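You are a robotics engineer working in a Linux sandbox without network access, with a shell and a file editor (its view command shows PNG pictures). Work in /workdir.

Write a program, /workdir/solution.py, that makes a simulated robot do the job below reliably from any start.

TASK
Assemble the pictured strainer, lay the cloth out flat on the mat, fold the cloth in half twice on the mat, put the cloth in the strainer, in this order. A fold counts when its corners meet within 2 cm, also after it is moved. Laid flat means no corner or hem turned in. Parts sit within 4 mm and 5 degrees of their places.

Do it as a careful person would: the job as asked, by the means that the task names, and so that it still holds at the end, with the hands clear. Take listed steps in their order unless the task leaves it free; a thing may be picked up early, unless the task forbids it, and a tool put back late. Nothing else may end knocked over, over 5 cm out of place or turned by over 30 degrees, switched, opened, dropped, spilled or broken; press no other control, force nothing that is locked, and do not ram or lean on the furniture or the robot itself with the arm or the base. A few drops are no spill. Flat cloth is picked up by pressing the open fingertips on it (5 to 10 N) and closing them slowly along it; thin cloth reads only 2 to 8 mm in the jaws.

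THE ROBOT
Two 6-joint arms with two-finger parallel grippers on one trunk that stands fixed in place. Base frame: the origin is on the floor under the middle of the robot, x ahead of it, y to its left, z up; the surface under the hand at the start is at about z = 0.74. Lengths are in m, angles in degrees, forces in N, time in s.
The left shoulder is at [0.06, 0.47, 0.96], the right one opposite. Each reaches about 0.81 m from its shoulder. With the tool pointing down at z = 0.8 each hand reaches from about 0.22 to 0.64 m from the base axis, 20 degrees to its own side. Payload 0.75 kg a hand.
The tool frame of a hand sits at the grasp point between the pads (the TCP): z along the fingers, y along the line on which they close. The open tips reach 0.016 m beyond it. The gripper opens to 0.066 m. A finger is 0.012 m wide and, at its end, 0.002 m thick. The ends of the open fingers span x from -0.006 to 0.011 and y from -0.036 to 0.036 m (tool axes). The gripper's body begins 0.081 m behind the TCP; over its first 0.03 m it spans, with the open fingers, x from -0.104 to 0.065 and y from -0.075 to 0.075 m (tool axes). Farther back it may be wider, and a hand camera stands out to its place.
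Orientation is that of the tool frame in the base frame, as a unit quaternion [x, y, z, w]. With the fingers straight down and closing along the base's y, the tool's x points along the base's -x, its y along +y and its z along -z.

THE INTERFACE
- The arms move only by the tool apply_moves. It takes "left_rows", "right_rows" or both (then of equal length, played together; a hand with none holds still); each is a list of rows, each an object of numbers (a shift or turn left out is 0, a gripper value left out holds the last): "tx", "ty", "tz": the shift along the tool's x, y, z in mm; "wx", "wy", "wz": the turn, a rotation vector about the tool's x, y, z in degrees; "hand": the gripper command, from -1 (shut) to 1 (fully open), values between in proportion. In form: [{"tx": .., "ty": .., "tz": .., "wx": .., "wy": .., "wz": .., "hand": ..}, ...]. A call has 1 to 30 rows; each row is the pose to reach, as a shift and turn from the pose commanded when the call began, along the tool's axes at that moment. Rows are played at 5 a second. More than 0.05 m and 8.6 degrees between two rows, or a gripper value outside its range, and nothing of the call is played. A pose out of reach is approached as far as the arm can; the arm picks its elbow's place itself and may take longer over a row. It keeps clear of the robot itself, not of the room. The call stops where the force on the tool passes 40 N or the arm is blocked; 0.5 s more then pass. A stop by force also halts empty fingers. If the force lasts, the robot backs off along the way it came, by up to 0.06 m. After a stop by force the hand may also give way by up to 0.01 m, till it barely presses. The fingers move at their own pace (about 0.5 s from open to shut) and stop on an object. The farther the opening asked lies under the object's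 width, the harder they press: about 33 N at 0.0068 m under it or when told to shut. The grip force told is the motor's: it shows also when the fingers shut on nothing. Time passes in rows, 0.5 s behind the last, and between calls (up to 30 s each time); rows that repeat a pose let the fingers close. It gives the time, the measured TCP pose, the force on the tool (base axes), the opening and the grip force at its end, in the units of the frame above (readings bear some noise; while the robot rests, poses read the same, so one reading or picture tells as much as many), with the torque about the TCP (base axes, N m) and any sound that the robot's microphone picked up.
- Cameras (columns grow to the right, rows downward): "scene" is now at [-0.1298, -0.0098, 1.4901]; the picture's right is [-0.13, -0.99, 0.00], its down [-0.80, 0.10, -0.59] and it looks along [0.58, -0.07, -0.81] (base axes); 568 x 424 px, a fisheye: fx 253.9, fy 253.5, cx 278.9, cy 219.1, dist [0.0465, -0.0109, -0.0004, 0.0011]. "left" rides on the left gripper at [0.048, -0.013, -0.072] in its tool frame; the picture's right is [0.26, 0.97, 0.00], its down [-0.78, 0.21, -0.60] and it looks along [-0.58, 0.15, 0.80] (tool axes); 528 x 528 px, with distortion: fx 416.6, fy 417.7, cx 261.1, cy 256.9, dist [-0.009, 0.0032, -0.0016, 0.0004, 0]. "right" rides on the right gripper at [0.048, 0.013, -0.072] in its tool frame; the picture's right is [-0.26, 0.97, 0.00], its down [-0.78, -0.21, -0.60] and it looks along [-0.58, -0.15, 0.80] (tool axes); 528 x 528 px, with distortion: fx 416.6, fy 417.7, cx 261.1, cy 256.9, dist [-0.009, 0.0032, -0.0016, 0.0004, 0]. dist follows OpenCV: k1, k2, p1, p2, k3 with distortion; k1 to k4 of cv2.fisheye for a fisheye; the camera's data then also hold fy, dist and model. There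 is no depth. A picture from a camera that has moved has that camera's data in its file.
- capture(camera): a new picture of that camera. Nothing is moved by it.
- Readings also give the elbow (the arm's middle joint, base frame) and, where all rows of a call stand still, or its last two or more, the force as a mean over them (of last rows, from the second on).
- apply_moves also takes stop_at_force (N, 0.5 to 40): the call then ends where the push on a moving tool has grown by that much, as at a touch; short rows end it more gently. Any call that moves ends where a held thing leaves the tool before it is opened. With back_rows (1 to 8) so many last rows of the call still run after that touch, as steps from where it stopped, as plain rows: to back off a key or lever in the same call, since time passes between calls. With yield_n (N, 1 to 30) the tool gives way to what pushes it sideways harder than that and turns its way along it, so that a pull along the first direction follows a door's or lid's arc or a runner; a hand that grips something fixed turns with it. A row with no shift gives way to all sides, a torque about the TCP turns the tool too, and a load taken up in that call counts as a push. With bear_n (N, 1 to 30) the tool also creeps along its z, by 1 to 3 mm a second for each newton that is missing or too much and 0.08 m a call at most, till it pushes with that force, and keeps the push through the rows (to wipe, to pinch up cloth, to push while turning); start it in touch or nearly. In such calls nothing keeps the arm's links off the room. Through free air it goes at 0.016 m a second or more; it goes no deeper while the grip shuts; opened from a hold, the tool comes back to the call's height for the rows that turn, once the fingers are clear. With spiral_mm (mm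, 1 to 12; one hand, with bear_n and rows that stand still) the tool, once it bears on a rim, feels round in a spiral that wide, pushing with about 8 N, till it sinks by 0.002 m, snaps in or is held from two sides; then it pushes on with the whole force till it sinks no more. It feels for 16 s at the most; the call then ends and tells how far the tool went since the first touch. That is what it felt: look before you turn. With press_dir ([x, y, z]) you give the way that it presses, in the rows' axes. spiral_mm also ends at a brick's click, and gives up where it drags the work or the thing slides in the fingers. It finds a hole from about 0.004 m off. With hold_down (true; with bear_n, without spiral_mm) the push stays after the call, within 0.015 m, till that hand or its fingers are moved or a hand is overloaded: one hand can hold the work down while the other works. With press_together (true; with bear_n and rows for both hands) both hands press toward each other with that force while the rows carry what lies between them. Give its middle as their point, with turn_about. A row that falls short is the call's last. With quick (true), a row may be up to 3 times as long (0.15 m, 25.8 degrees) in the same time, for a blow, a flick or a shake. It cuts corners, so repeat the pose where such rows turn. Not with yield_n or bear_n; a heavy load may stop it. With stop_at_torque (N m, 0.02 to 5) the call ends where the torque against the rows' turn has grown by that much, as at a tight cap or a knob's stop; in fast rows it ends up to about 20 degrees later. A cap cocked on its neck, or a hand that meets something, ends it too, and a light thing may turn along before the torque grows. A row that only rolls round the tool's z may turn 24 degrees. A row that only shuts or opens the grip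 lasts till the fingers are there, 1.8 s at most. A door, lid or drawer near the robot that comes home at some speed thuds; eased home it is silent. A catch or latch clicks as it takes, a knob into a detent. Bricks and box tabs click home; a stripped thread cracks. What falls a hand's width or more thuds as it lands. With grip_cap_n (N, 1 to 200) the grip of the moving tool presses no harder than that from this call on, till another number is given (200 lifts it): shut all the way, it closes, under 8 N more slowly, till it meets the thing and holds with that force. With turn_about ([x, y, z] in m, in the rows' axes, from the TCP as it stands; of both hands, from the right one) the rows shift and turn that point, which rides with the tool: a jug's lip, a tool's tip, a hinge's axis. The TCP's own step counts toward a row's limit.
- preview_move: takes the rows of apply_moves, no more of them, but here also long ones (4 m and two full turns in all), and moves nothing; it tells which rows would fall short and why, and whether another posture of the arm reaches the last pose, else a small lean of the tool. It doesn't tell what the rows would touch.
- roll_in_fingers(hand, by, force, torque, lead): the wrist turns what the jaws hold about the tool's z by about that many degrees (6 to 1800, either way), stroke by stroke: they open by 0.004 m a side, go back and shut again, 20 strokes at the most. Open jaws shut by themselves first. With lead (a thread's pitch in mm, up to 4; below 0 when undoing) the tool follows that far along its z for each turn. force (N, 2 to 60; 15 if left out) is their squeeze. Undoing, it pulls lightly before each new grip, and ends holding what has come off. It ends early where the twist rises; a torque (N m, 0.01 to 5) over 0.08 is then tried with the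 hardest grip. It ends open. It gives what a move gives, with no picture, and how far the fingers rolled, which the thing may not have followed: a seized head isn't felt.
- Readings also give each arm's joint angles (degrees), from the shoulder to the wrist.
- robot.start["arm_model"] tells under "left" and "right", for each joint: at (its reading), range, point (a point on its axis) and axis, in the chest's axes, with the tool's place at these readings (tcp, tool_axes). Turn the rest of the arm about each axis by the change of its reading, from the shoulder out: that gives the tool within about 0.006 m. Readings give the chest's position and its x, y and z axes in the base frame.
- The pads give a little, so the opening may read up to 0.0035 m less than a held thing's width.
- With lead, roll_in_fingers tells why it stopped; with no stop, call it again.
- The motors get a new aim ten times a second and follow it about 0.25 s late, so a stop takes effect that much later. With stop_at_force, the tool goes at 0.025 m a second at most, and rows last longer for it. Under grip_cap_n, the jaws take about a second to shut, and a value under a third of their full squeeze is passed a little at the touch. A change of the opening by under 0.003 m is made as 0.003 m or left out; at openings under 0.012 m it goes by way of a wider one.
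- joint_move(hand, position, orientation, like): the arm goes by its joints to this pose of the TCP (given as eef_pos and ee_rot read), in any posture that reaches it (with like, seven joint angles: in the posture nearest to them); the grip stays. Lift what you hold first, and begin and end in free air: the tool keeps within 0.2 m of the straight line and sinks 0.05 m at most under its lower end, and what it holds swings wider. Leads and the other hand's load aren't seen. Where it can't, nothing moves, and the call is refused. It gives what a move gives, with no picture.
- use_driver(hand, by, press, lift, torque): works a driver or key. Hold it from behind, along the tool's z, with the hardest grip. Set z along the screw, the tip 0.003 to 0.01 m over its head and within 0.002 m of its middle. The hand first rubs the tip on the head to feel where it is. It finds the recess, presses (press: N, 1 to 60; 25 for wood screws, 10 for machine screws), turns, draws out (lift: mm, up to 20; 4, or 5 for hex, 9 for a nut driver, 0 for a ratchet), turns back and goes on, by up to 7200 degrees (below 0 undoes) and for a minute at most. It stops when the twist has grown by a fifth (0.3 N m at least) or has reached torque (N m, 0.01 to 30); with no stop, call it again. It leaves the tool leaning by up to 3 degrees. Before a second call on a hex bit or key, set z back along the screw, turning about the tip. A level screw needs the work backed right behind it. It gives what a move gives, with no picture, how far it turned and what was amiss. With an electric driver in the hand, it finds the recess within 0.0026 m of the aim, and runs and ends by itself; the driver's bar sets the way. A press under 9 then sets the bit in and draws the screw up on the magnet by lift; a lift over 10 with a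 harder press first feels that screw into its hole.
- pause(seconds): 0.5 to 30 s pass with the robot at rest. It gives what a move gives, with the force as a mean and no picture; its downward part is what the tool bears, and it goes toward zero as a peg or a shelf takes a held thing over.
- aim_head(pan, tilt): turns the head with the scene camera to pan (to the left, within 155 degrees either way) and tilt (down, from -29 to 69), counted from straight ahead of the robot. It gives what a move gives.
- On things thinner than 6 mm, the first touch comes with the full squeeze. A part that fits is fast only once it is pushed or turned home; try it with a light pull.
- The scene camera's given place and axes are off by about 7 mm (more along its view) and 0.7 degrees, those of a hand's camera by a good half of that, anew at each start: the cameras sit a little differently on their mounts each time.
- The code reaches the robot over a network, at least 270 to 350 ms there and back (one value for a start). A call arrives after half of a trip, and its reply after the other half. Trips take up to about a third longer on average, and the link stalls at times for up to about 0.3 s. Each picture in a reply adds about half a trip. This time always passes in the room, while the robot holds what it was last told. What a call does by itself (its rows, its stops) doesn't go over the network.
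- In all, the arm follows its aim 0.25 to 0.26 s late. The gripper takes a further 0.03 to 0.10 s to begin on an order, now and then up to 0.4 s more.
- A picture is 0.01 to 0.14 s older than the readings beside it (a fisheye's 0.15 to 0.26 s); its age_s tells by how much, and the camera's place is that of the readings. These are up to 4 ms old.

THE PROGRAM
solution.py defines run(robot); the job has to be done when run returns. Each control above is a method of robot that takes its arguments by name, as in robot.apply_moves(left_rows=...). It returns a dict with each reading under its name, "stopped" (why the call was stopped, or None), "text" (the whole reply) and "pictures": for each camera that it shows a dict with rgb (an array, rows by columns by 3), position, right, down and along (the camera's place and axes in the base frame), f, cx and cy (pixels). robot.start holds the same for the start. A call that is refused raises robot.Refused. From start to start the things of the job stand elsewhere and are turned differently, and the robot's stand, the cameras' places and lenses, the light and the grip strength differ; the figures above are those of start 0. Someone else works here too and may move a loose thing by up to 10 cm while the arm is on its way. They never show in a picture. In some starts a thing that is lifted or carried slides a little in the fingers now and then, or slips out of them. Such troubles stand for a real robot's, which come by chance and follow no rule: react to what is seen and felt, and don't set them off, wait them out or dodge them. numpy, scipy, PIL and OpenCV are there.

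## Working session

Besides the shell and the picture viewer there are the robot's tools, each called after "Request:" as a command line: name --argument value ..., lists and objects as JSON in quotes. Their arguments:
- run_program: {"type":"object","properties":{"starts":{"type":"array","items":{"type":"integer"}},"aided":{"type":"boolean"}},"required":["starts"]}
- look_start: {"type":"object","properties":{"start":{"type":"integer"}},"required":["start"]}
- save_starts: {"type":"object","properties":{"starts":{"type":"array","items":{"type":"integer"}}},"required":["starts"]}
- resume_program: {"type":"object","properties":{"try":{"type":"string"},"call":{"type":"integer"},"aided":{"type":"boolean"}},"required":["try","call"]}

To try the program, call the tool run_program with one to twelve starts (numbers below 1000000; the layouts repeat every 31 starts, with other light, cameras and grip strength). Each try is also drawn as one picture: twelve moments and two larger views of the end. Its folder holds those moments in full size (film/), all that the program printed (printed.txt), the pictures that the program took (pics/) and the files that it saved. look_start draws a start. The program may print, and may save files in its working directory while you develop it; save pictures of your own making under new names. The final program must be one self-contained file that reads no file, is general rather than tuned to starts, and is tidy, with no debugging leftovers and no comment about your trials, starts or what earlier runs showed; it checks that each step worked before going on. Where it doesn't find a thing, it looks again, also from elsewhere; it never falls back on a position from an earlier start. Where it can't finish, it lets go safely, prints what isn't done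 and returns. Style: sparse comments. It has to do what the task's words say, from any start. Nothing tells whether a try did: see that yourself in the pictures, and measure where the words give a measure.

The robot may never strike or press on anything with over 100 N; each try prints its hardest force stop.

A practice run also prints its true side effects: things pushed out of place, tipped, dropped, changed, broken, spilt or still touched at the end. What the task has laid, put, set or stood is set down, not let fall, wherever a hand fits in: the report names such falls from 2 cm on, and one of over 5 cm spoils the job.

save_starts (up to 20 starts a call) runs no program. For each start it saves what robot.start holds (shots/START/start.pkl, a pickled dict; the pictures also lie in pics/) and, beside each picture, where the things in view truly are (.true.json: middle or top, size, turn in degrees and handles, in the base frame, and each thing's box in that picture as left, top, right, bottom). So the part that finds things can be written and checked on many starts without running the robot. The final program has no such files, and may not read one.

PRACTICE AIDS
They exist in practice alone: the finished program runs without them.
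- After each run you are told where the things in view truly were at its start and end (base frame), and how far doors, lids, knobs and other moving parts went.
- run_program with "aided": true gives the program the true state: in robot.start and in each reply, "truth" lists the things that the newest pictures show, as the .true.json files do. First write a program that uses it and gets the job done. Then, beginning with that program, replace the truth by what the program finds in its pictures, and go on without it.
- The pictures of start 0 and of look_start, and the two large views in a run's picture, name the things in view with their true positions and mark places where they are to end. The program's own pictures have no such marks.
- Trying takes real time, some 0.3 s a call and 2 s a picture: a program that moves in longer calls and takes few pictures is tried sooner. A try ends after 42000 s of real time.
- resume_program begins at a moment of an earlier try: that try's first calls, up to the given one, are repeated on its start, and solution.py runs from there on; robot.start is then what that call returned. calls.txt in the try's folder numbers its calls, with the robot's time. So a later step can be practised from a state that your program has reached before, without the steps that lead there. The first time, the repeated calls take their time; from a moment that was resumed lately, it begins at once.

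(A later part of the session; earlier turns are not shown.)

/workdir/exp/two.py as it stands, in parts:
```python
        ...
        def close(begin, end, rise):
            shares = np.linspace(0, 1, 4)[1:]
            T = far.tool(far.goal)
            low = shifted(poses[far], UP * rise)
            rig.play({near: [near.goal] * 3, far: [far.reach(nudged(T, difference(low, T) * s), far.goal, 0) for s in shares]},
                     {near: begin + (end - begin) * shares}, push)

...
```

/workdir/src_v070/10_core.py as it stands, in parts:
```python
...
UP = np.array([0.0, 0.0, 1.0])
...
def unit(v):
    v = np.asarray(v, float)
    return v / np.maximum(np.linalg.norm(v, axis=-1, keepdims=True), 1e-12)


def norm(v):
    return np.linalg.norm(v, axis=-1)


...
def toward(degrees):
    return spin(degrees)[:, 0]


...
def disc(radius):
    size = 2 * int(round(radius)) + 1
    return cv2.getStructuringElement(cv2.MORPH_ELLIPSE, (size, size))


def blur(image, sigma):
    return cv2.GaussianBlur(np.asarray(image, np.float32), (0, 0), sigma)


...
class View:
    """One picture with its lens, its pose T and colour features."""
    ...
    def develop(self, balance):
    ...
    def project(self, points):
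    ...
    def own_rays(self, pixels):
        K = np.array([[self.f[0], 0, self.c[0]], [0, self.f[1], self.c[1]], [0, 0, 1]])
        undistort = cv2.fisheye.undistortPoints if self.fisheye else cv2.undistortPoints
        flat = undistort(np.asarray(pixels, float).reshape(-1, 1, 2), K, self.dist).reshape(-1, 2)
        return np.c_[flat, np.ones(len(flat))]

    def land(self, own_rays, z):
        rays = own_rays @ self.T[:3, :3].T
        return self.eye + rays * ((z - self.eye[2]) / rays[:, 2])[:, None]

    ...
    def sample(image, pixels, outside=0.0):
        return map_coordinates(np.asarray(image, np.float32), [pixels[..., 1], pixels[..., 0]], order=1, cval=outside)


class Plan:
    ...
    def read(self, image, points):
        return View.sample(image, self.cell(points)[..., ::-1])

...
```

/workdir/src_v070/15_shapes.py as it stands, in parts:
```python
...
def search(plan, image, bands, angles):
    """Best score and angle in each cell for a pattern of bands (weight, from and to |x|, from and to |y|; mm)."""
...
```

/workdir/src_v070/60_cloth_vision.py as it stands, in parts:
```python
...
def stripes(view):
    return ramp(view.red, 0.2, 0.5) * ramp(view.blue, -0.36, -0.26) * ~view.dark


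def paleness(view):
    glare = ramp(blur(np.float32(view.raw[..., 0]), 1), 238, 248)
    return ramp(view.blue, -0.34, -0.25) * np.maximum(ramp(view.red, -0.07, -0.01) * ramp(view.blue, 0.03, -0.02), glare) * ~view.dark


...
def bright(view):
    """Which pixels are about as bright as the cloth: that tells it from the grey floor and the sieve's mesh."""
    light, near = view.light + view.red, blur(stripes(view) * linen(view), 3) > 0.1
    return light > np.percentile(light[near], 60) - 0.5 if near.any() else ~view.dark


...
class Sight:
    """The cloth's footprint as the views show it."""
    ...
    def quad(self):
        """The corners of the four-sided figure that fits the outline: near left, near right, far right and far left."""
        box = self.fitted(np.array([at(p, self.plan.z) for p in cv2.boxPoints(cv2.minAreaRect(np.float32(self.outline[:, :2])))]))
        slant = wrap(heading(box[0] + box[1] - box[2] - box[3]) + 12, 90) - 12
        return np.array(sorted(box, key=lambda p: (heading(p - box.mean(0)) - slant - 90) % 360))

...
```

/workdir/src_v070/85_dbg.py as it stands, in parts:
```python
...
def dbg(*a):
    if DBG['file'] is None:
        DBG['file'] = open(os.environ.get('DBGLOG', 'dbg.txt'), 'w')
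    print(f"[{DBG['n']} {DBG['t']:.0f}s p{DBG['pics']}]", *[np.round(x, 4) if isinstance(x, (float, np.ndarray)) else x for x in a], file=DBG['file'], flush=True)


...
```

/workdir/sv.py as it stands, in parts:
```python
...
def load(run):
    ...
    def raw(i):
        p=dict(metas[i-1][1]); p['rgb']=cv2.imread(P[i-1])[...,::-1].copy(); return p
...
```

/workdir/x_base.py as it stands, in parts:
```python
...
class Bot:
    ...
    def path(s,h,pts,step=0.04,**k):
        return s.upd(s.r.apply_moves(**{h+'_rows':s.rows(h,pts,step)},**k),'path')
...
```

View /workdir/v/a.png

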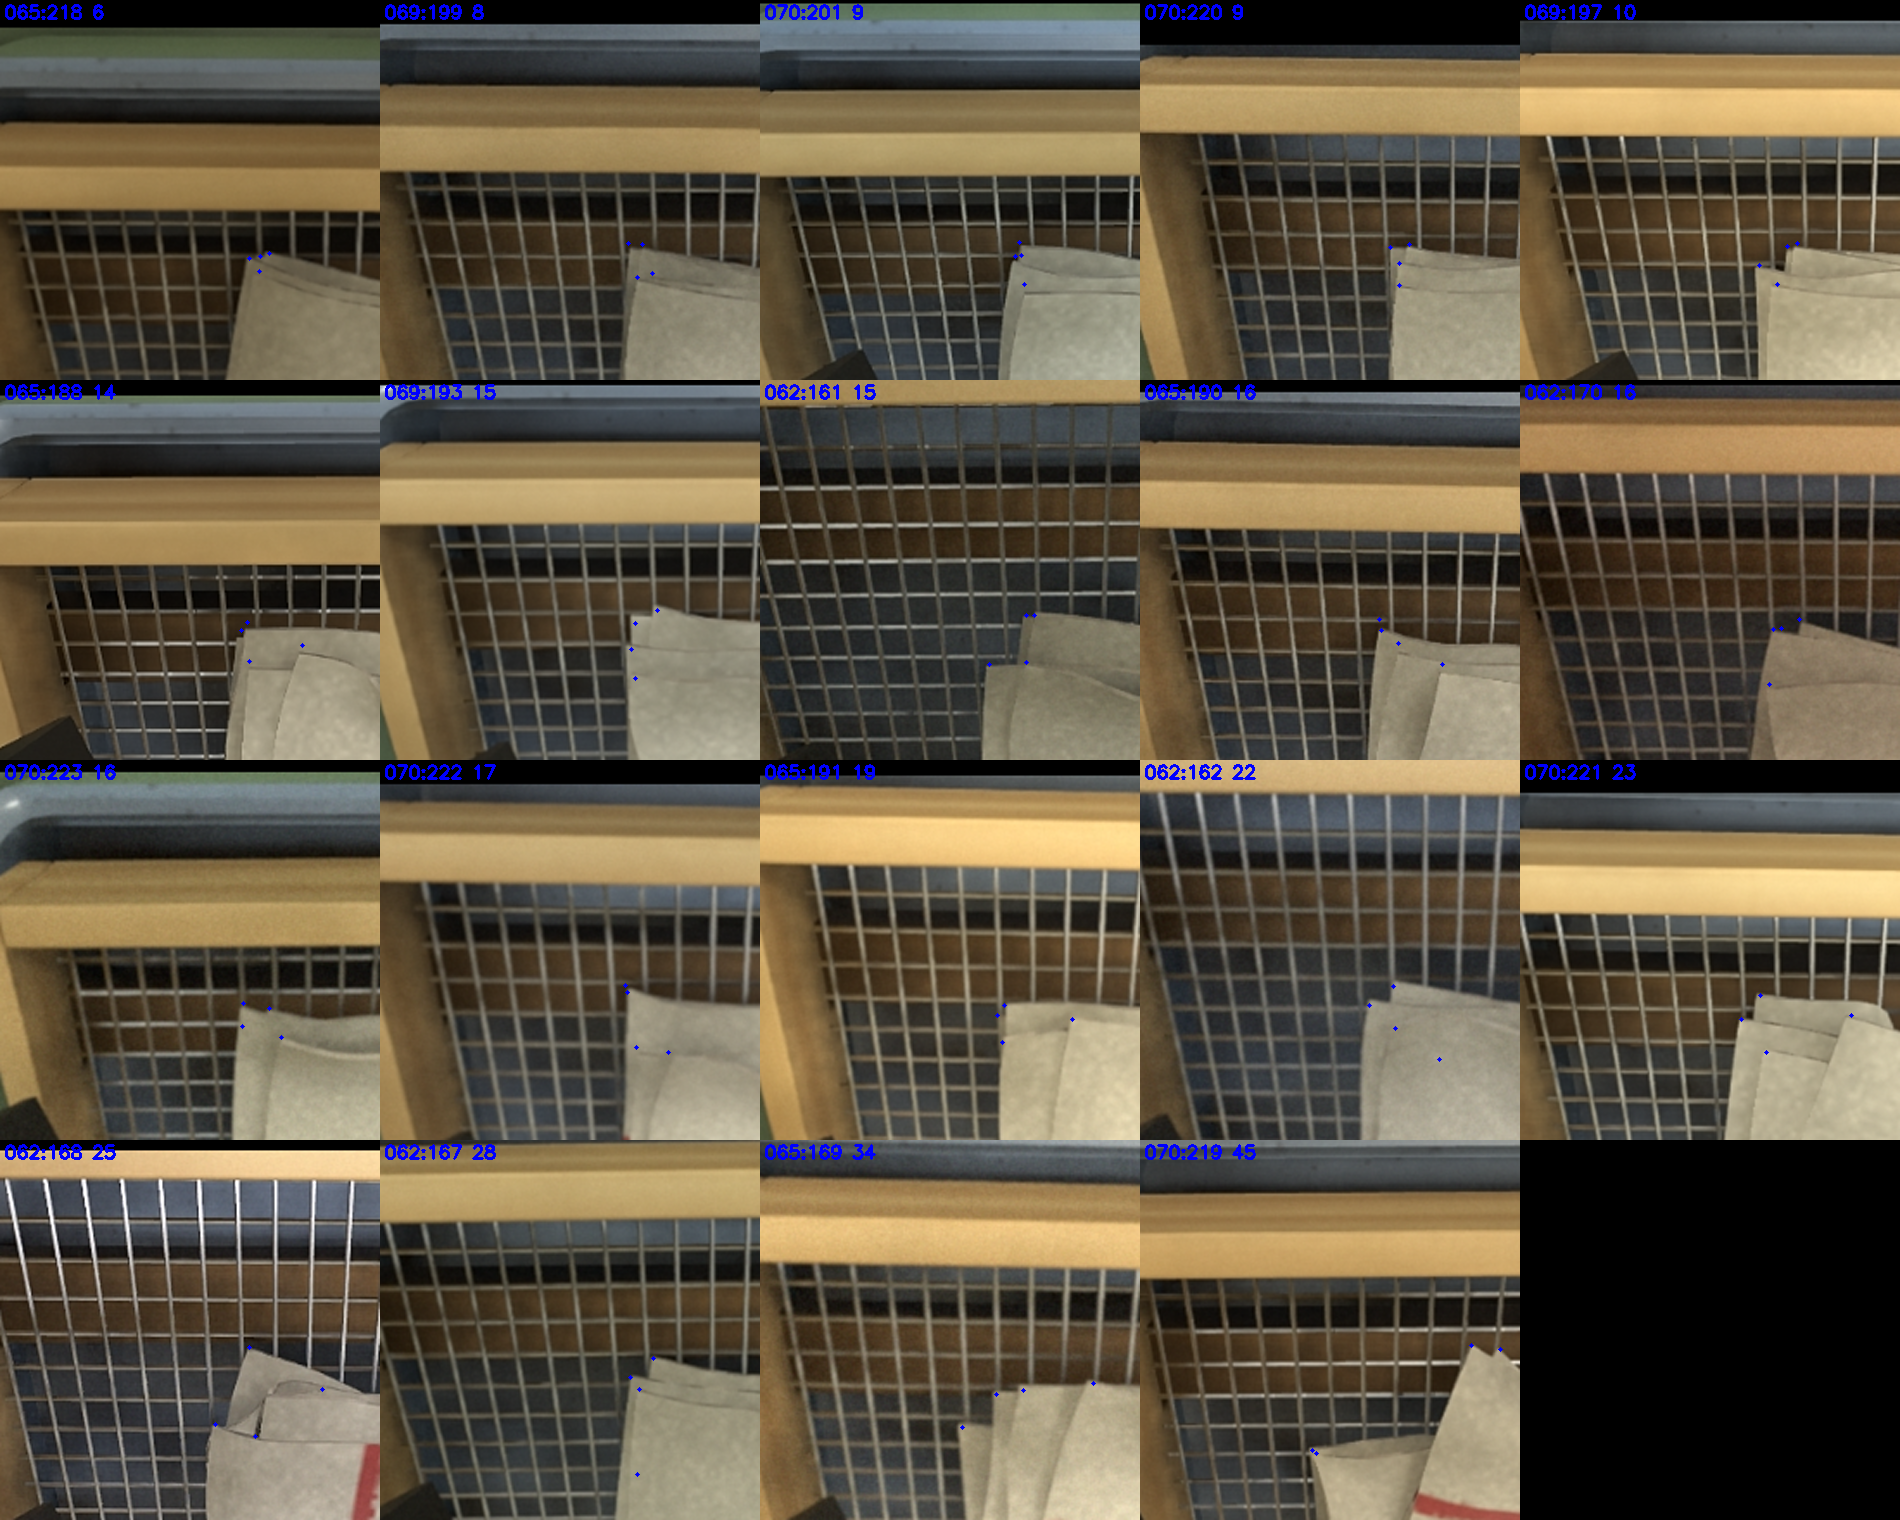

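```bash
cd /workdir && cat > an94.py <<'E'
import sv,sys,re,glob,cv2,numpy as np,pickle,os
m=sv.m; m.dbg=lambda *a:None; m.dbg_sight=lambda s:None
out=pickle.load(open('set/close.pkl','rb')) if os.path.exists('set/close.pkl') else {}
for run in sys.argv[1:]:
  for d in sorted(glob.glob(f'runs/{run}*' if 'start' in run else f'runs/{run}_start*')):
    L=open(d+'/dbg.txt').read().split('\n'); E=[l for l in L if '] in sieve' in l]
    if not E: continue
    mat,get,S=sv.load(d[5:])
    for e in E:
        p=int(re.search(r' p(\d+)\]',e)[1]); s=[s for s in S if s[0]<=p][-1]
        if p==s[0] or s[3] is None: continue
        q=m.Sight([get(j) for j in s[1]],s[2],mat).quad()
        vs=[get(j) for j in range(s[0]+1,p+1)]
        out[d[5:].replace('_start',':')+f':{p}']=([dict(raw=v.raw,T=v.T,f=v.f,c=v.c,dist=v.dist,hidden=v.hidden,fisheye=False,bal=v.rgb.sum((0,1))/v.raw.sum((0,1))) for v in vs],q,np.array(s[3]))
pickle.dump(out,open('set/close.pkl','wb')); print(len(out))
E
python3 an94.py 062 065 069 070
cat > an95.py <<'E'
import sv,sys,cv2,numpy as np,pickle,itertools
m=sv.m; globals().update({k:v for k,v in vars(m).items() if not k.startswith('__')})
exec(open('exp/spread_fn.py').read()) if len(sys.argv)<2 else None
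ims=[]
for name,(vs,q,c) in pickle.load(open('set/close.pkl','rb')).items():
    v=View.__new__(View); v.__dict__.update(vs[0]); v.develop(vs[0]['bal'])
    KEEP={}; m.KEEP=KEEP
    est=corner_spread(v,q); most=norm(c[:,None]-c[None]).max(); flat=norm(c[:,None,:2]-c[None,:,:2]).max()
    im=None
    if KEEP:
        g=KEEP['light']; g=np.uint8(np.clip((g-np.median(g[KEEP['cloth']>0]))*600+150,0,255)); im=cv2.cvtColor(g,cv2.COLOR_GRAY2BGR); im[KEEP['plain']==0,1]//=2
        im=cv2.resize(im,None,fx=2,fy=2)
        for p in KEEP['marks']: cv2.circle(im,tuple((np.array(p[::-1])*2).astype(int).tolist()),4,(0,255,0),-1)
        for p in KEEP['cell'](v.land(v.own_rays(v.project(c)),KEEP['z'])): cv2.circle(im,tuple((p[::-1]*2).astype(int).tolist()),2,(255,0,0),-1)
        cv2.putText(im,f'{name} {flat*1000:.0f} e{est*1000:.0f}',(4,18),0,0.6,(0,255,255),2)
    ims.append((most,name,flat,est,im,KEEP.get('info')))
ims.sort(key=lambda a:a[0])
for a in ims: print('%-12s true %2.0f flat %2.0f est %2.0f'%(a[1],a[0]*1000,a[2]*1000,a[3]*1000),a[5] or '')
if ims[0][4] is not None:
    ims=[a[4] for a in ims]; cols=5
    while len(ims)%cols: ims.append(ims[0]*0)
    cv2.imwrite('v/a.png',np.vstack([np.hstack(ims[i:i+cols]) for i in range(0,len(ims),cols)]))
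E
cat > exp/spread_fn.py <<'E'
def inner_edge(light, plain):
    """Which cells lie behind the innermost of the faint, straight steps that run nearly along the rows."""
    rise = np.gradient(blur(light, 0.6), axis=0) * plain
    rise = np.minimum(rise - plain * blur(rise, 3) / (blur(plain, 3) + 1e-3), 0.02)
    rows, columns = np.indices(light.shape)
    slopes = np.linspace(-0.4, 0.4, 41)
    scores = np.array([uniform_filter1d(map_coordinates(rise, [rows + slope * (columns - 60), columns], order=1), 50)[:110, 60:110].max(1) for slope in slopes])
    best = scores.max(0)
    peaks = np.flatnonzero((best > 0.009) & (best == maximum_filter1d(best, 9)))
    KEEP.setdefault('info', []).append([(int(i) // 2 - 15, int(best[i] * 1000)) for i in np.flatnonzero((best > 0.005) & (best == maximum_filter1d(best, 9)))])
    return rows >= (peaks[-1] + slopes[scores[:, peaks[-1]].argmax()] * (columns - 60) if len(peaks) else 0)


def corner_spread(view, quad):
    axes, step = unit(quad[[0, 2]] - quad[1]), 0.0005
    cells = np.stack(np.indices((170, 170)), -1)
    pixels = view.project(quad[1] + UP * 0.004 + (cells - 30) * step @ axes)
    cloth = cv2.morphologyEx(np.uint8(view.sample(paleness(view) * bright(view), pixels) > 0.5), cv2.MORPH_OPEN, np.ones((7, 7)))
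    plain = cv2.erode(cloth * (view.sample(stripes(view), pixels) < 0.05), disc(4))
    light = view.sample(view.light, pixels)
    top = cloth * inner_edge(light, plain) * inner_edge(light.T, plain.T).T
    marks = np.array([min(np.argwhere(mask), key=lambda cell: cell @ toward(way)[:2]) for mask, way in ((top, 45), (cloth, 25), (cloth, 45), (cloth, 65))])
    KEEP.update(light=light, cloth=cloth, plain=plain, marks=marks, z=quad[1, 2] + 0.004, cell=lambda p: (p - quad[1])[:, :2] @ np.linalg.inv(axes[:, :2]) / step + 30)
    return norm(marks[:, None] - marks[None]).max() * step
from scipy.ndimage import uniform_filter1d
E
python3 an95.py
```

```text
19
065:218:87   true  6 flat  4 est  7 [[(1, 16), (8, 5)], [(2, 19), (5, 16), (14, 5), (20, 5)]]
069:199:86   true  8 flat  7 est  8 [[(1, 12), (5, 6), (8, 5), (13, 5), (20, 5), (22, 5)], [(1, 6), (7, 19)]]
070:201:80   true  9 flat  7 est 11 [[(2, 19), (7, 6), (11, 5), (24, 5)], [(0, 6), (5, 19), (10, 19), (38, 5)]]
070:220:80   true  9 flat  7 est  9 [[(1, 7), (4, 7), (18, 5), (26, 6)], [(2, 12), (7, 16)]]
069:197:83   true 10 flat  9 est 11 [[(2, 19), (6, 5), (24, 6)], [(4, 17), (8, 19)]]
065:188:83   true 14 flat 13 est 11 [[(3, 20), (11, 19), (19, 6), (33, 6)], [(5, 11), (10, 8), (20, 6), (27, 5)]]
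069:193:81   true 15 flat 13 est 16 [[(-1, 7)], [(0, 5), (7, 16), (10, 15), (14, 11), (22, 5), (29, 5)]]
062:161:101  true 15 flat 15 est 17 [[(7, 19), (15, 5), (34, 5)], [(9, 19), (16, 6), (19, 5), (26, 6)]]
065:190:104  true 16 flat 15 est 15 [[(3, 15), (14, 20)], [(8, 19), (16, 6), (22, 5), (26, 5)]]
062:170:118  true 16 flat 12 est 18 [[(2, 19), (12, 6), (20, 7), (26, 5), (39, 6)], [(2, 13), (12, 18), (20, 7)]]
070:223:95   true 16 flat  9 est 12 [[(3, 5), (9, 19)], [(2, 13), (9, 19)]]
070:222:101  true 17 flat 13 est 19 [[(2, 11), (7, 19)], [(10, 16), (16, 13)]]
065:191:87   true 19 flat 16 est 12 [[(9, 6), (14, 19), (19, 5), (23, 5), (34, 5)], [(2, 15), (14, 5), (24, 5)]]
062:162:132  true 22 flat 21 est  7 [[(5, 15)], [(3, 18), (9, 8), (19, 5)]]
070:221:92   true 23 flat 22 est 20 [[(6, 20), (19, 18)], [(-5, 7), (1, 12), (6, 12)]]
062:168:128  true 25 flat 25 est 22 [[(5, 6), (20, 5)], [(1, 15), (7, 5), (12, 14)]]
062:167:86   true 28 flat 28 est  9 [[(3, 15), (8, 6), (22, 5), (25, 5)], [(4, 13), (7, 17)]]
065:169:105  true 34 flat 32 est 29 [[(6, 20), (9, 14), (16, 6), (21, 19)], [(-7, 7), (4, 5), (10, 5), (20, 5)]]
070:219:105  true 45 flat 45 est 42 [[(1, 14), (23, 13)], [(19, 15)]]
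```

View /workdir/v/a.png

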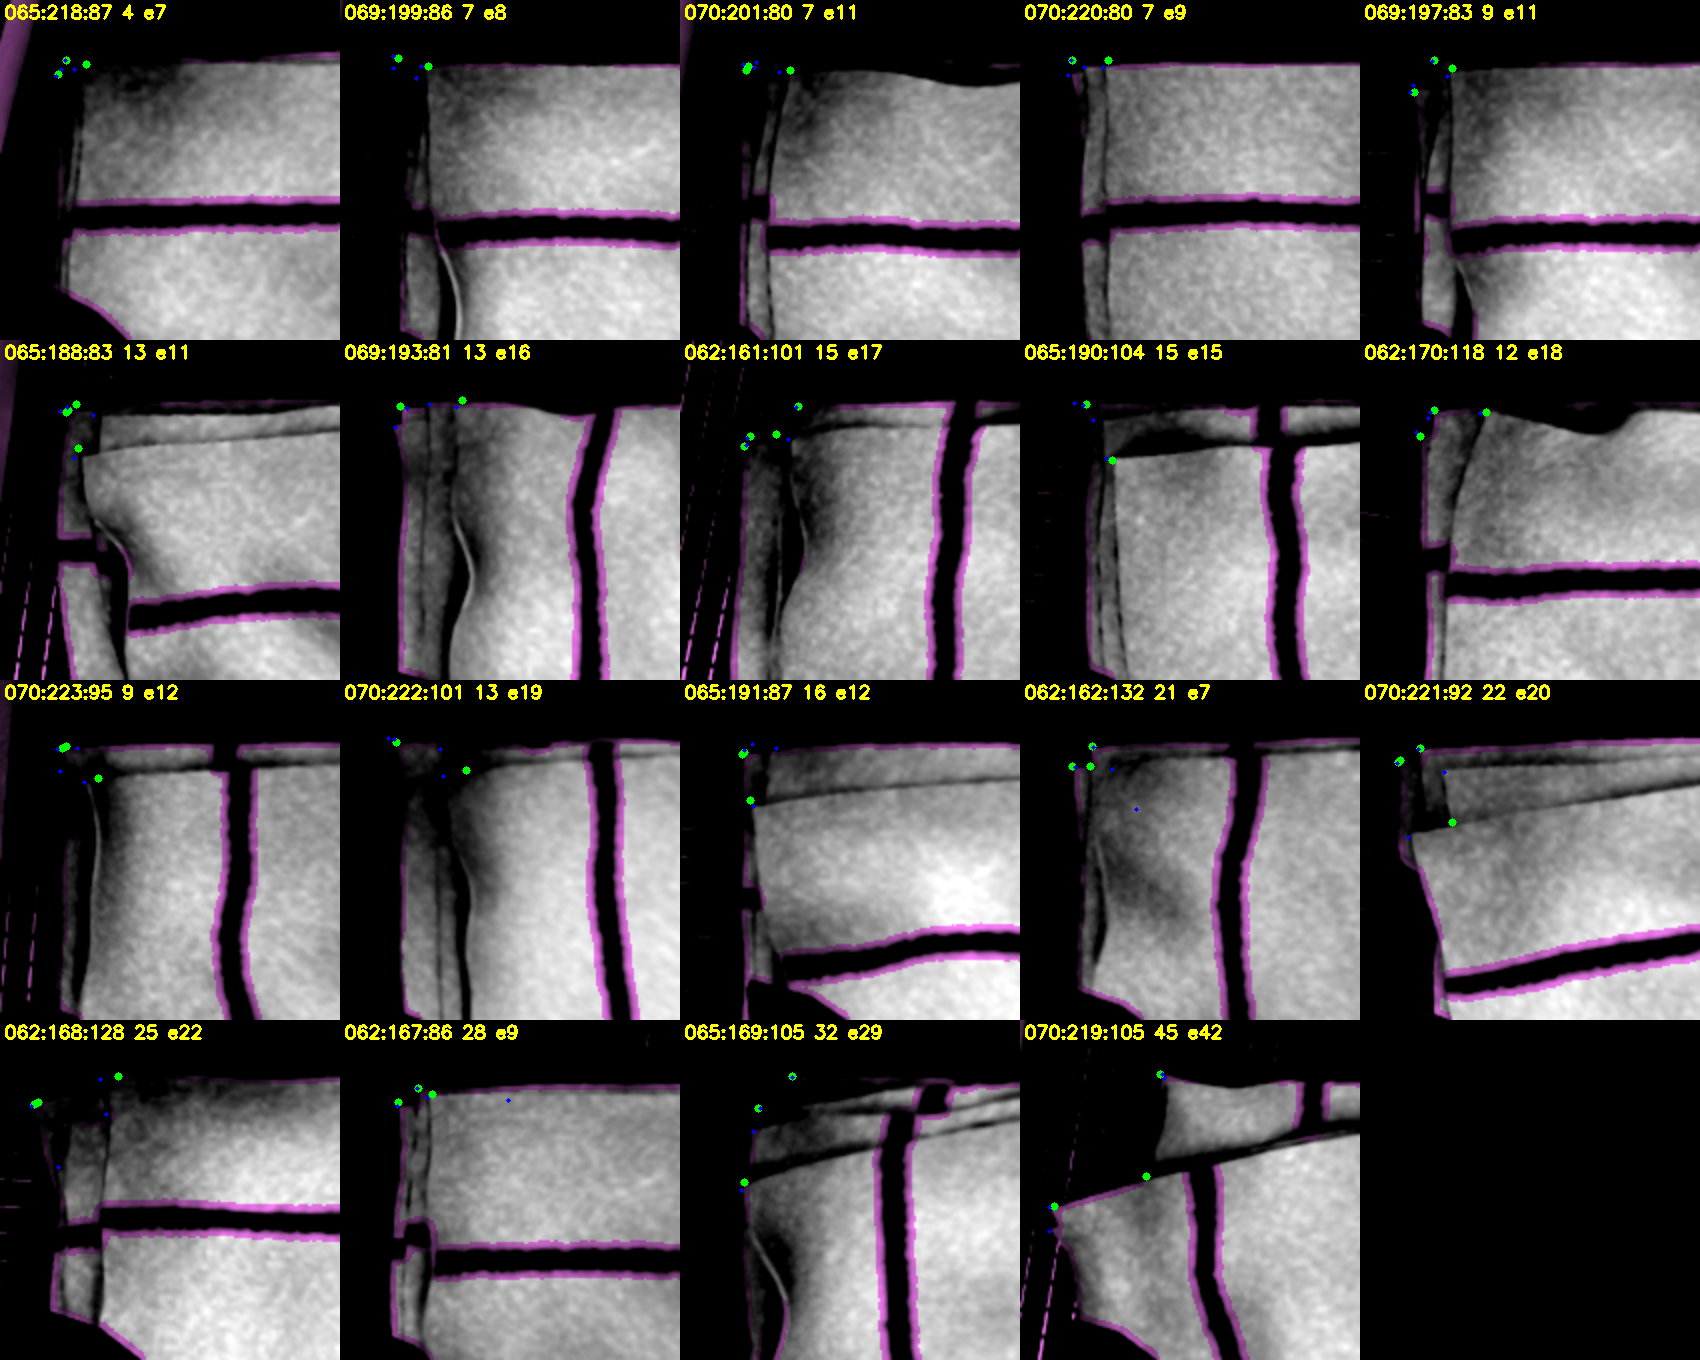

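```bash
cd /workdir && cat > an96.py <<'E'
"""collect ordinary sights after fold 1 (turned strip) and after the pats"""
import sv,sys,re,glob,cv2,numpy as np,pickle,os
m=sv.m; m.dbg=lambda *a:None; m.dbg_sight=lambda s:None
out=pickle.load(open('set/plain.pkl','rb')) if os.path.exists('set/plain.pkl') else {}
for run in sys.argv[1:]:
  for d in sorted(glob.glob(f'runs/{run}*' if 'start' in run else f'runs/{run}_start*')):
    L=open(d+'/dbg.txt').read().split('\n'); E=[('strip' if 'fold_again' in l else 'packet',l) for l in L if 'STEP fold_again' in l or 'STEP lift_into' in l]
    if not E: continue
    mat,get,S=sv.load(d[5:])
    for kind,e in E:
        p=int(re.search(r' p(\d+)\]',e)[1]); s=[s for s in S if s[0]<=p][-1]
        if s[3] is None: continue
        vs=[get(j) for j in s[1]]; q=m.Sight(vs,s[2],mat).quad()
        out[kind,d[5:].replace('_start',':')+f':{p}']=([dict(raw=v.raw,T=v.T,f=v.f,c=v.c,dist=v.dist,hidden=v.hidden,fisheye=False,bal=v.rgb.sum((0,1))/v.raw.sum((0,1))) for v in vs],q,np.array(s[3]))
pickle.dump(out,open('set/plain.pkl','wb')); print(len(out))
E
python3 an96.py 059 060 061 062 065 069 070
cat > an97.py <<'E'
import sv,sys,cv2,numpy as np,pickle,itertools
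m=sv.m; globals().update({k:v for k,v in vars(m).items() if not k.startswith('__')})
exec(open('exp/spread_fn.py').read().replace('0.009',sys.argv[2]))
rows=[]
for (kind,name),(vs,q,c) in pickle.load(open('set/plain.pkl','rb')).items():
    if kind!=sys.argv[1]: continue
    for k in ((0,3) if kind=='strip' else (0,)):
        cc=c[norm(c-q[k])<0.07]; es=[]
        if len(cc)<2: continue
        for x in vs:
            v=View.__new__(View); v.__dict__.update(x); v.develop(x['bal']); KEEP={}
            try: es.append(round(1000*corner_spread(v,np.roll(q,1-k,0))))
            except ValueError: es.append(-1)
        rows.append((round(1000*norm(cc[:,None,:2]-cc[None,:,:2]).max()),name,k,es))
for k in (0,3): print(k,' '.join(f'{r[0]}:{r[3][0]},{r[3][-1]}' for r in sorted(rows) if r[2]==k))
E
python3 an97.py strip 0.007; python3 an97.py packet 0.007
```

```text
Traceback (most recent call last):
  File "/workdir/an96.py", line 9, in <module>
    mat,get,S=sv.load(d[5:])
              ~~~~~~~^^^^^^^
  File "/workdir/sv.py", line 6, in load
    start,calls,notes=pickle.load(open(f'/workdir/runs/{run}/log.pkl','rb'))
                                  ~~~~^^^^^^^^^^^^^^^^^^^^^^^^^^^^^^^^^^^^^
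FileNotFoundError: [Errno 2] No such file or directory: '/workdir/runs/060_start125/log.pkl'
Traceback (most recent call last):
  File "/workdir/an97.py", line 5, in <module>
    for (kind,name),(vs,q,c) in pickle.load(open('set/plain.pkl','rb')).items():
                                            ~~~~^^^^^^^^^^^^^^^^^^^^^^
FileNotFoundError: [Errno 2] No such file or directory: 'set/plain.pkl'
Traceback (most recent call last):
  File "/workdir/an97.py", line 5, in <module>
    for (kind,name),(vs,q,c) in pickle.load(open('set/plain.pkl','rb')).items():
                                            ~~~~^^^^^^^^^^^^^^^^^^^^^^
FileNotFoundError: [Errno 2] No such file or directory: 'set/plain.pkl'
```

```bash
cd /workdir && sed -i "s/    if not E: continue/    if not E or not os.path.exists(d+'\/log.pkl'): continue/" an96.py an94.py && python3 an96.py 059 060 061 062 065 069 070; python3 an97.py strip 0.007; python3 an97.py packet 0.007
```

```text
99
0 1:8,1 1:4,3 1:1,2 2:3,3 2:3,4 2:4,2 2:4,3 2:4,2 2:8,13 3:6,0 3:16,16 3:3,2 3:3,2 3:8,1 4:3,0 4:2,18 4:3,2 4:6,2 4:3,45 4:2,2 4:0,16 5:3,2 5:3,60 5:4,34 5:4,48 6:3,1 6:5,2 6:23,54 6:6,60 6:3,2 6:6,2 7:8,8 7:2,5 7:5,1 9:13,35 9:5,15 9:10,9 9:11,2 9:12,5 9:10,19 9:2,11 10:12,3 10:15,45 10:6,1 10:11,11 12:14,16 12:18,16 13:13,11 13:13,1 16:4,13 17:29,13 17:19,19 17:17,9 25:27,18 28:16,14 29:11,18 35:38,36
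3 0:6,2 1:8,2 1:8,10 1:6,1 1:5,0 1:3,2 1:2,2 2:7,9 2:9,0 2:5,7 2:2,4 2:4,3 2:3,2 2:8,5 3:2,2 3:5,6 3:4,5 3:5,1 3:2,6 3:9,9 4:6,1 4:5,0 4:8,3 4:2,2 4:2,2 4:4,4 4:2,1 4:5,1 5:11,0 5:2,1 5:4,4 5:8,1 5:9,7 5:8,5 5:3,2 5:4,4 6:1,9 6:10,1 6:2,5 6:2,3 7:4,6 7:13,0 8:3,4 9:3,1 9:4,0 10:0,2 10:13,7 10:12,0 10:16,0 11:15,42 11:3,0 12:3,1 15:4,9 18:12,3 19:3,2 20:7,1 21:17,4
0 3:2,4 7:6,6 7:2,2 8:4,3 8:8,9 9:11,7 9:13,29 10:7,9 10:7,12 10:13,13 11:6,3 11:4,24 11:4,2 12:9,22 12:15,16 12:14,12 12:9,15 13:19,16 13:10,11 13:13,13 14:8,8 14:9,9 15:26,24 15:6,10 16:11,14 16:16,16 16:17,18 17:23,23 18:12,19 18:2,6 18:19,18 21:19,24 21:1,2 21:14,13 22:17,17 24:9,10 25:26,28 26:31,20 27:19,20 31:25,26 31:37,39 33:37,37
3 
```

```bash
cd /workdir && cat exp/c1.py build.py; sed -n 1,40p src/10_core.py; grep -n "Refused" src/*.py | grep -v 85_dbg
```

```text
def pop():
    lines = open('/workdir/QUEUE').read().strip().split('\n')
    open('/workdir/QUEUE', 'w').write('\n'.join(lines[1:] or lines))
    dbg('VARIANT', lines[0])
    return eval('dict(' + lines[0] + ')')


def iron(work, sight, inset=0.012, outer=0.005, opening=0.0, shut=0.0, dwell=0, press=5, height=0.004, stroke=0.022):
    rig, quad = work.rig, sight.quad()
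    pinches = {}
    for arm, (near, far) in zip(rig.arms, (quad[[0, 3]], quad[[1, 2]])):
        way = unit(far - near)
        pinches[arm] = Pinch(near + way * (0.276 - outer - opening / 2) - spin(90) @ way * arm.side * inset, heading(way), opening, slack=30)
    poses = work.choose(pinches)[1]
    ways = {arm: toward(p.closing) for arm, p in pinches.items()}
    begin = {arm: shifted(T, UP * (height + 0.01) - ways[arm] * stroke) for arm, T in poses.items()}
    work.come_down(begin, begin, opening)
    rig.settle(rig.arms, 0.002, 1, 2)
    rig.follow({arm: [shifted(begin[arm], -UP * 0.01), shifted(T, UP * height)] for arm, T in poses.items()}, 0.006)
    dbg('stroked', [mm(difference(arm.tool(), T))[:3] for arm, T in poses.items()], [int(norm(upright(T)[0])) for T in poses.values()]); show('stroked', work.mat)
    forces = dict.fromkeys(rig.arms, -press * UP)
    rig.follow({arm: [shifted(T, -UP * 0.001)] * 2 for arm, T in poses.items()}, 0.006, forces=forces)
    dwell and rig.rest(dwell)
    show('pressed', work.mat); [dbg_bite(work, arm) for arm in rig.arms]
    if shut:
        rig.play({arm: [arm.goal] * 3 for arm in rig.arms}, dict.fromkeys(rig.arms, opening - shut * np.array([0.4, 0.8, 1])), forces)
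        show('closed', work.mat); dbg(dbg_widths(work)); [dbg_bite(work, arm) for arm in rig.arms]
        if P.get('reopen'):
            rig.play({arm: [arm.goal] * 3 for arm in rig.arms}, dict.fromkeys(rig.arms, opening - shut * np.array([0.6, 0.3, 0])), forces)
            show('reopened', work.mat); dbg(dbg_widths(work))
    work.withdraw(rig.arms)
    c = show('LEFT', work.mat)
    print(np.round((c[:, 2] - MAT_TOP) * 1000), np.round(norm((c - np.roll(c, -1, 0))[:, :2]) * 1000))


def run(robot):
    rig, mat, sieve = restore(robot)
    work = Laundry(rig, mat, sieve)
    P.update(pop())
    sight = work.find(work.place)
    show('BEGIN', mat)
    for step in P['steps']:
        iron(work, sight, **step)
    work.find(work.place)
"""build.py MAIN [final | RUN:CALL...]: concatenates src/ with the given main into solution.py; starts embed stored calibrations"""
import sys,glob,re,pickle,zlib,base64
main=sys.argv[1]; final=sys.argv[2:]==['final']
parts=[f for f in sorted(glob.glob('/workdir/src/[0-8]*.py')) if not(final and 'dbg' in f)]+main.split('+')
s=''.join(open(f).read() for f in parts)
if final: s=''.join(l for l in s.splitlines(True) if not l.rstrip().endswith('# DBG')); s=re.sub(r'\n{4,}','\n\n\n',s).rstrip()+'\n'
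else:
    states={}
    for spec in sys.argv[2:]:
        if spec=='fresh':
            for g in glob.glob('/workdir/state/*.pkl'):
                st=pickle.load(open(g,'rb'))[1]; states[-1-st['start']]=dict(st,truth={'mat':st['truth']['mat']})
            continue
        run,call=spec.split(':'); t=[float(l.split()[1]) for l in open(f'/workdir/runs/{run}/calls.txt') if l.split()[0]==call][0]
        states[t]=pickle.load(open(f"/workdir/state/{re.search(r'start([0-9]+)',run)[1]}.pkl",'rb'))[1]
    s+='\n\nrun = recorded(run)\nSTATES = '+repr(base64.b64encode(zlib.compress(pickle.dumps(states))).decode())+'\n'
open('/workdir/solution.py','w').write(s); compile(s,'solution.py','exec')
"""Assemble the strainer, lay the cloth flat, fold it twice and put it in the strainer."""
import collections
import contextlib
import functools
import itertools

import cv2
import numpy as np
from scipy.ndimage import map_coordinates, maximum_filter1d
from scipy.spatial.transform import Rotation

TABLE = 0.74
MAT_TOP = TABLE + 0.004
UP = np.array([0.0, 0.0, 1.0])


class Failed(Exception):
    """A step that could not be completed."""


# ---------------------------------------------------------------- geometry

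def unit(v):
    v = np.asarray(v, float)
    return v / np.maximum(np.linalg.norm(v, axis=-1, keepdims=True), 1e-12)


def norm(v):
    return np.linalg.norm(v, axis=-1)


def turn(rotvec):
    return cv2.Rodrigues(np.asarray(rotvec, float))[0]


def rotvec(R):
    return Rotation.from_matrix(R).as_rotvec()


def spin(degrees):
src/20_arm.py:220:        with contextlib.suppress(self.robot.Refused):
src/50_assembly.py:128:            except (Failed, self.rig.robot.Refused):
src/70_cloth.py:344:        with contextlib.suppress(Failed, self.rig.robot.Refused):
src/90_main.py:37:    except (Failed, robot.Refused) as trouble:
src/90_main.py:40:    with contextlib.suppress(Failed, robot.Refused):
```

```bash
cd /workdir && grep -n "SIEVE" -A2 src/40_parts.py | head -70
```

```text
31:SIEVE = Shape(frame(108, 101, 0, 36), woodiness, lambda p: (np.abs(p[:, :2]).max(1) > 107) & ((p[:, 2] > 1) | off_notches(p)))
32:SIEVE_RIM = Shape(frame(108, 101, 35.5, 36), lit_wood, lambda p: (p[:, 2] > 35.9) & (np.abs(p[:, :2]).max(1) < 102))
33-RAIL_SEATS = [pose([x, 0, 0.034]) for x in (-0.075, 0, 0.075)]
34:SIEVE_SEAT = pose([0, 0, 0.051])
35-MESH_HEIGHT = 0.011
36-BAR = np.array([0, 0, 0.016])
--
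169:    T, agree = fit([SIEVE_RIM], views, T, ON_TABLE, (0.006, 0.003, 0.002))
170-    dbg_image('sieve', np.uint8(ridge * 255))  # DBG
171-    dbg('sieve', score, agree, T[:3, 3], heading(T[:, 0]), truth('strainer'))  # DBG
```

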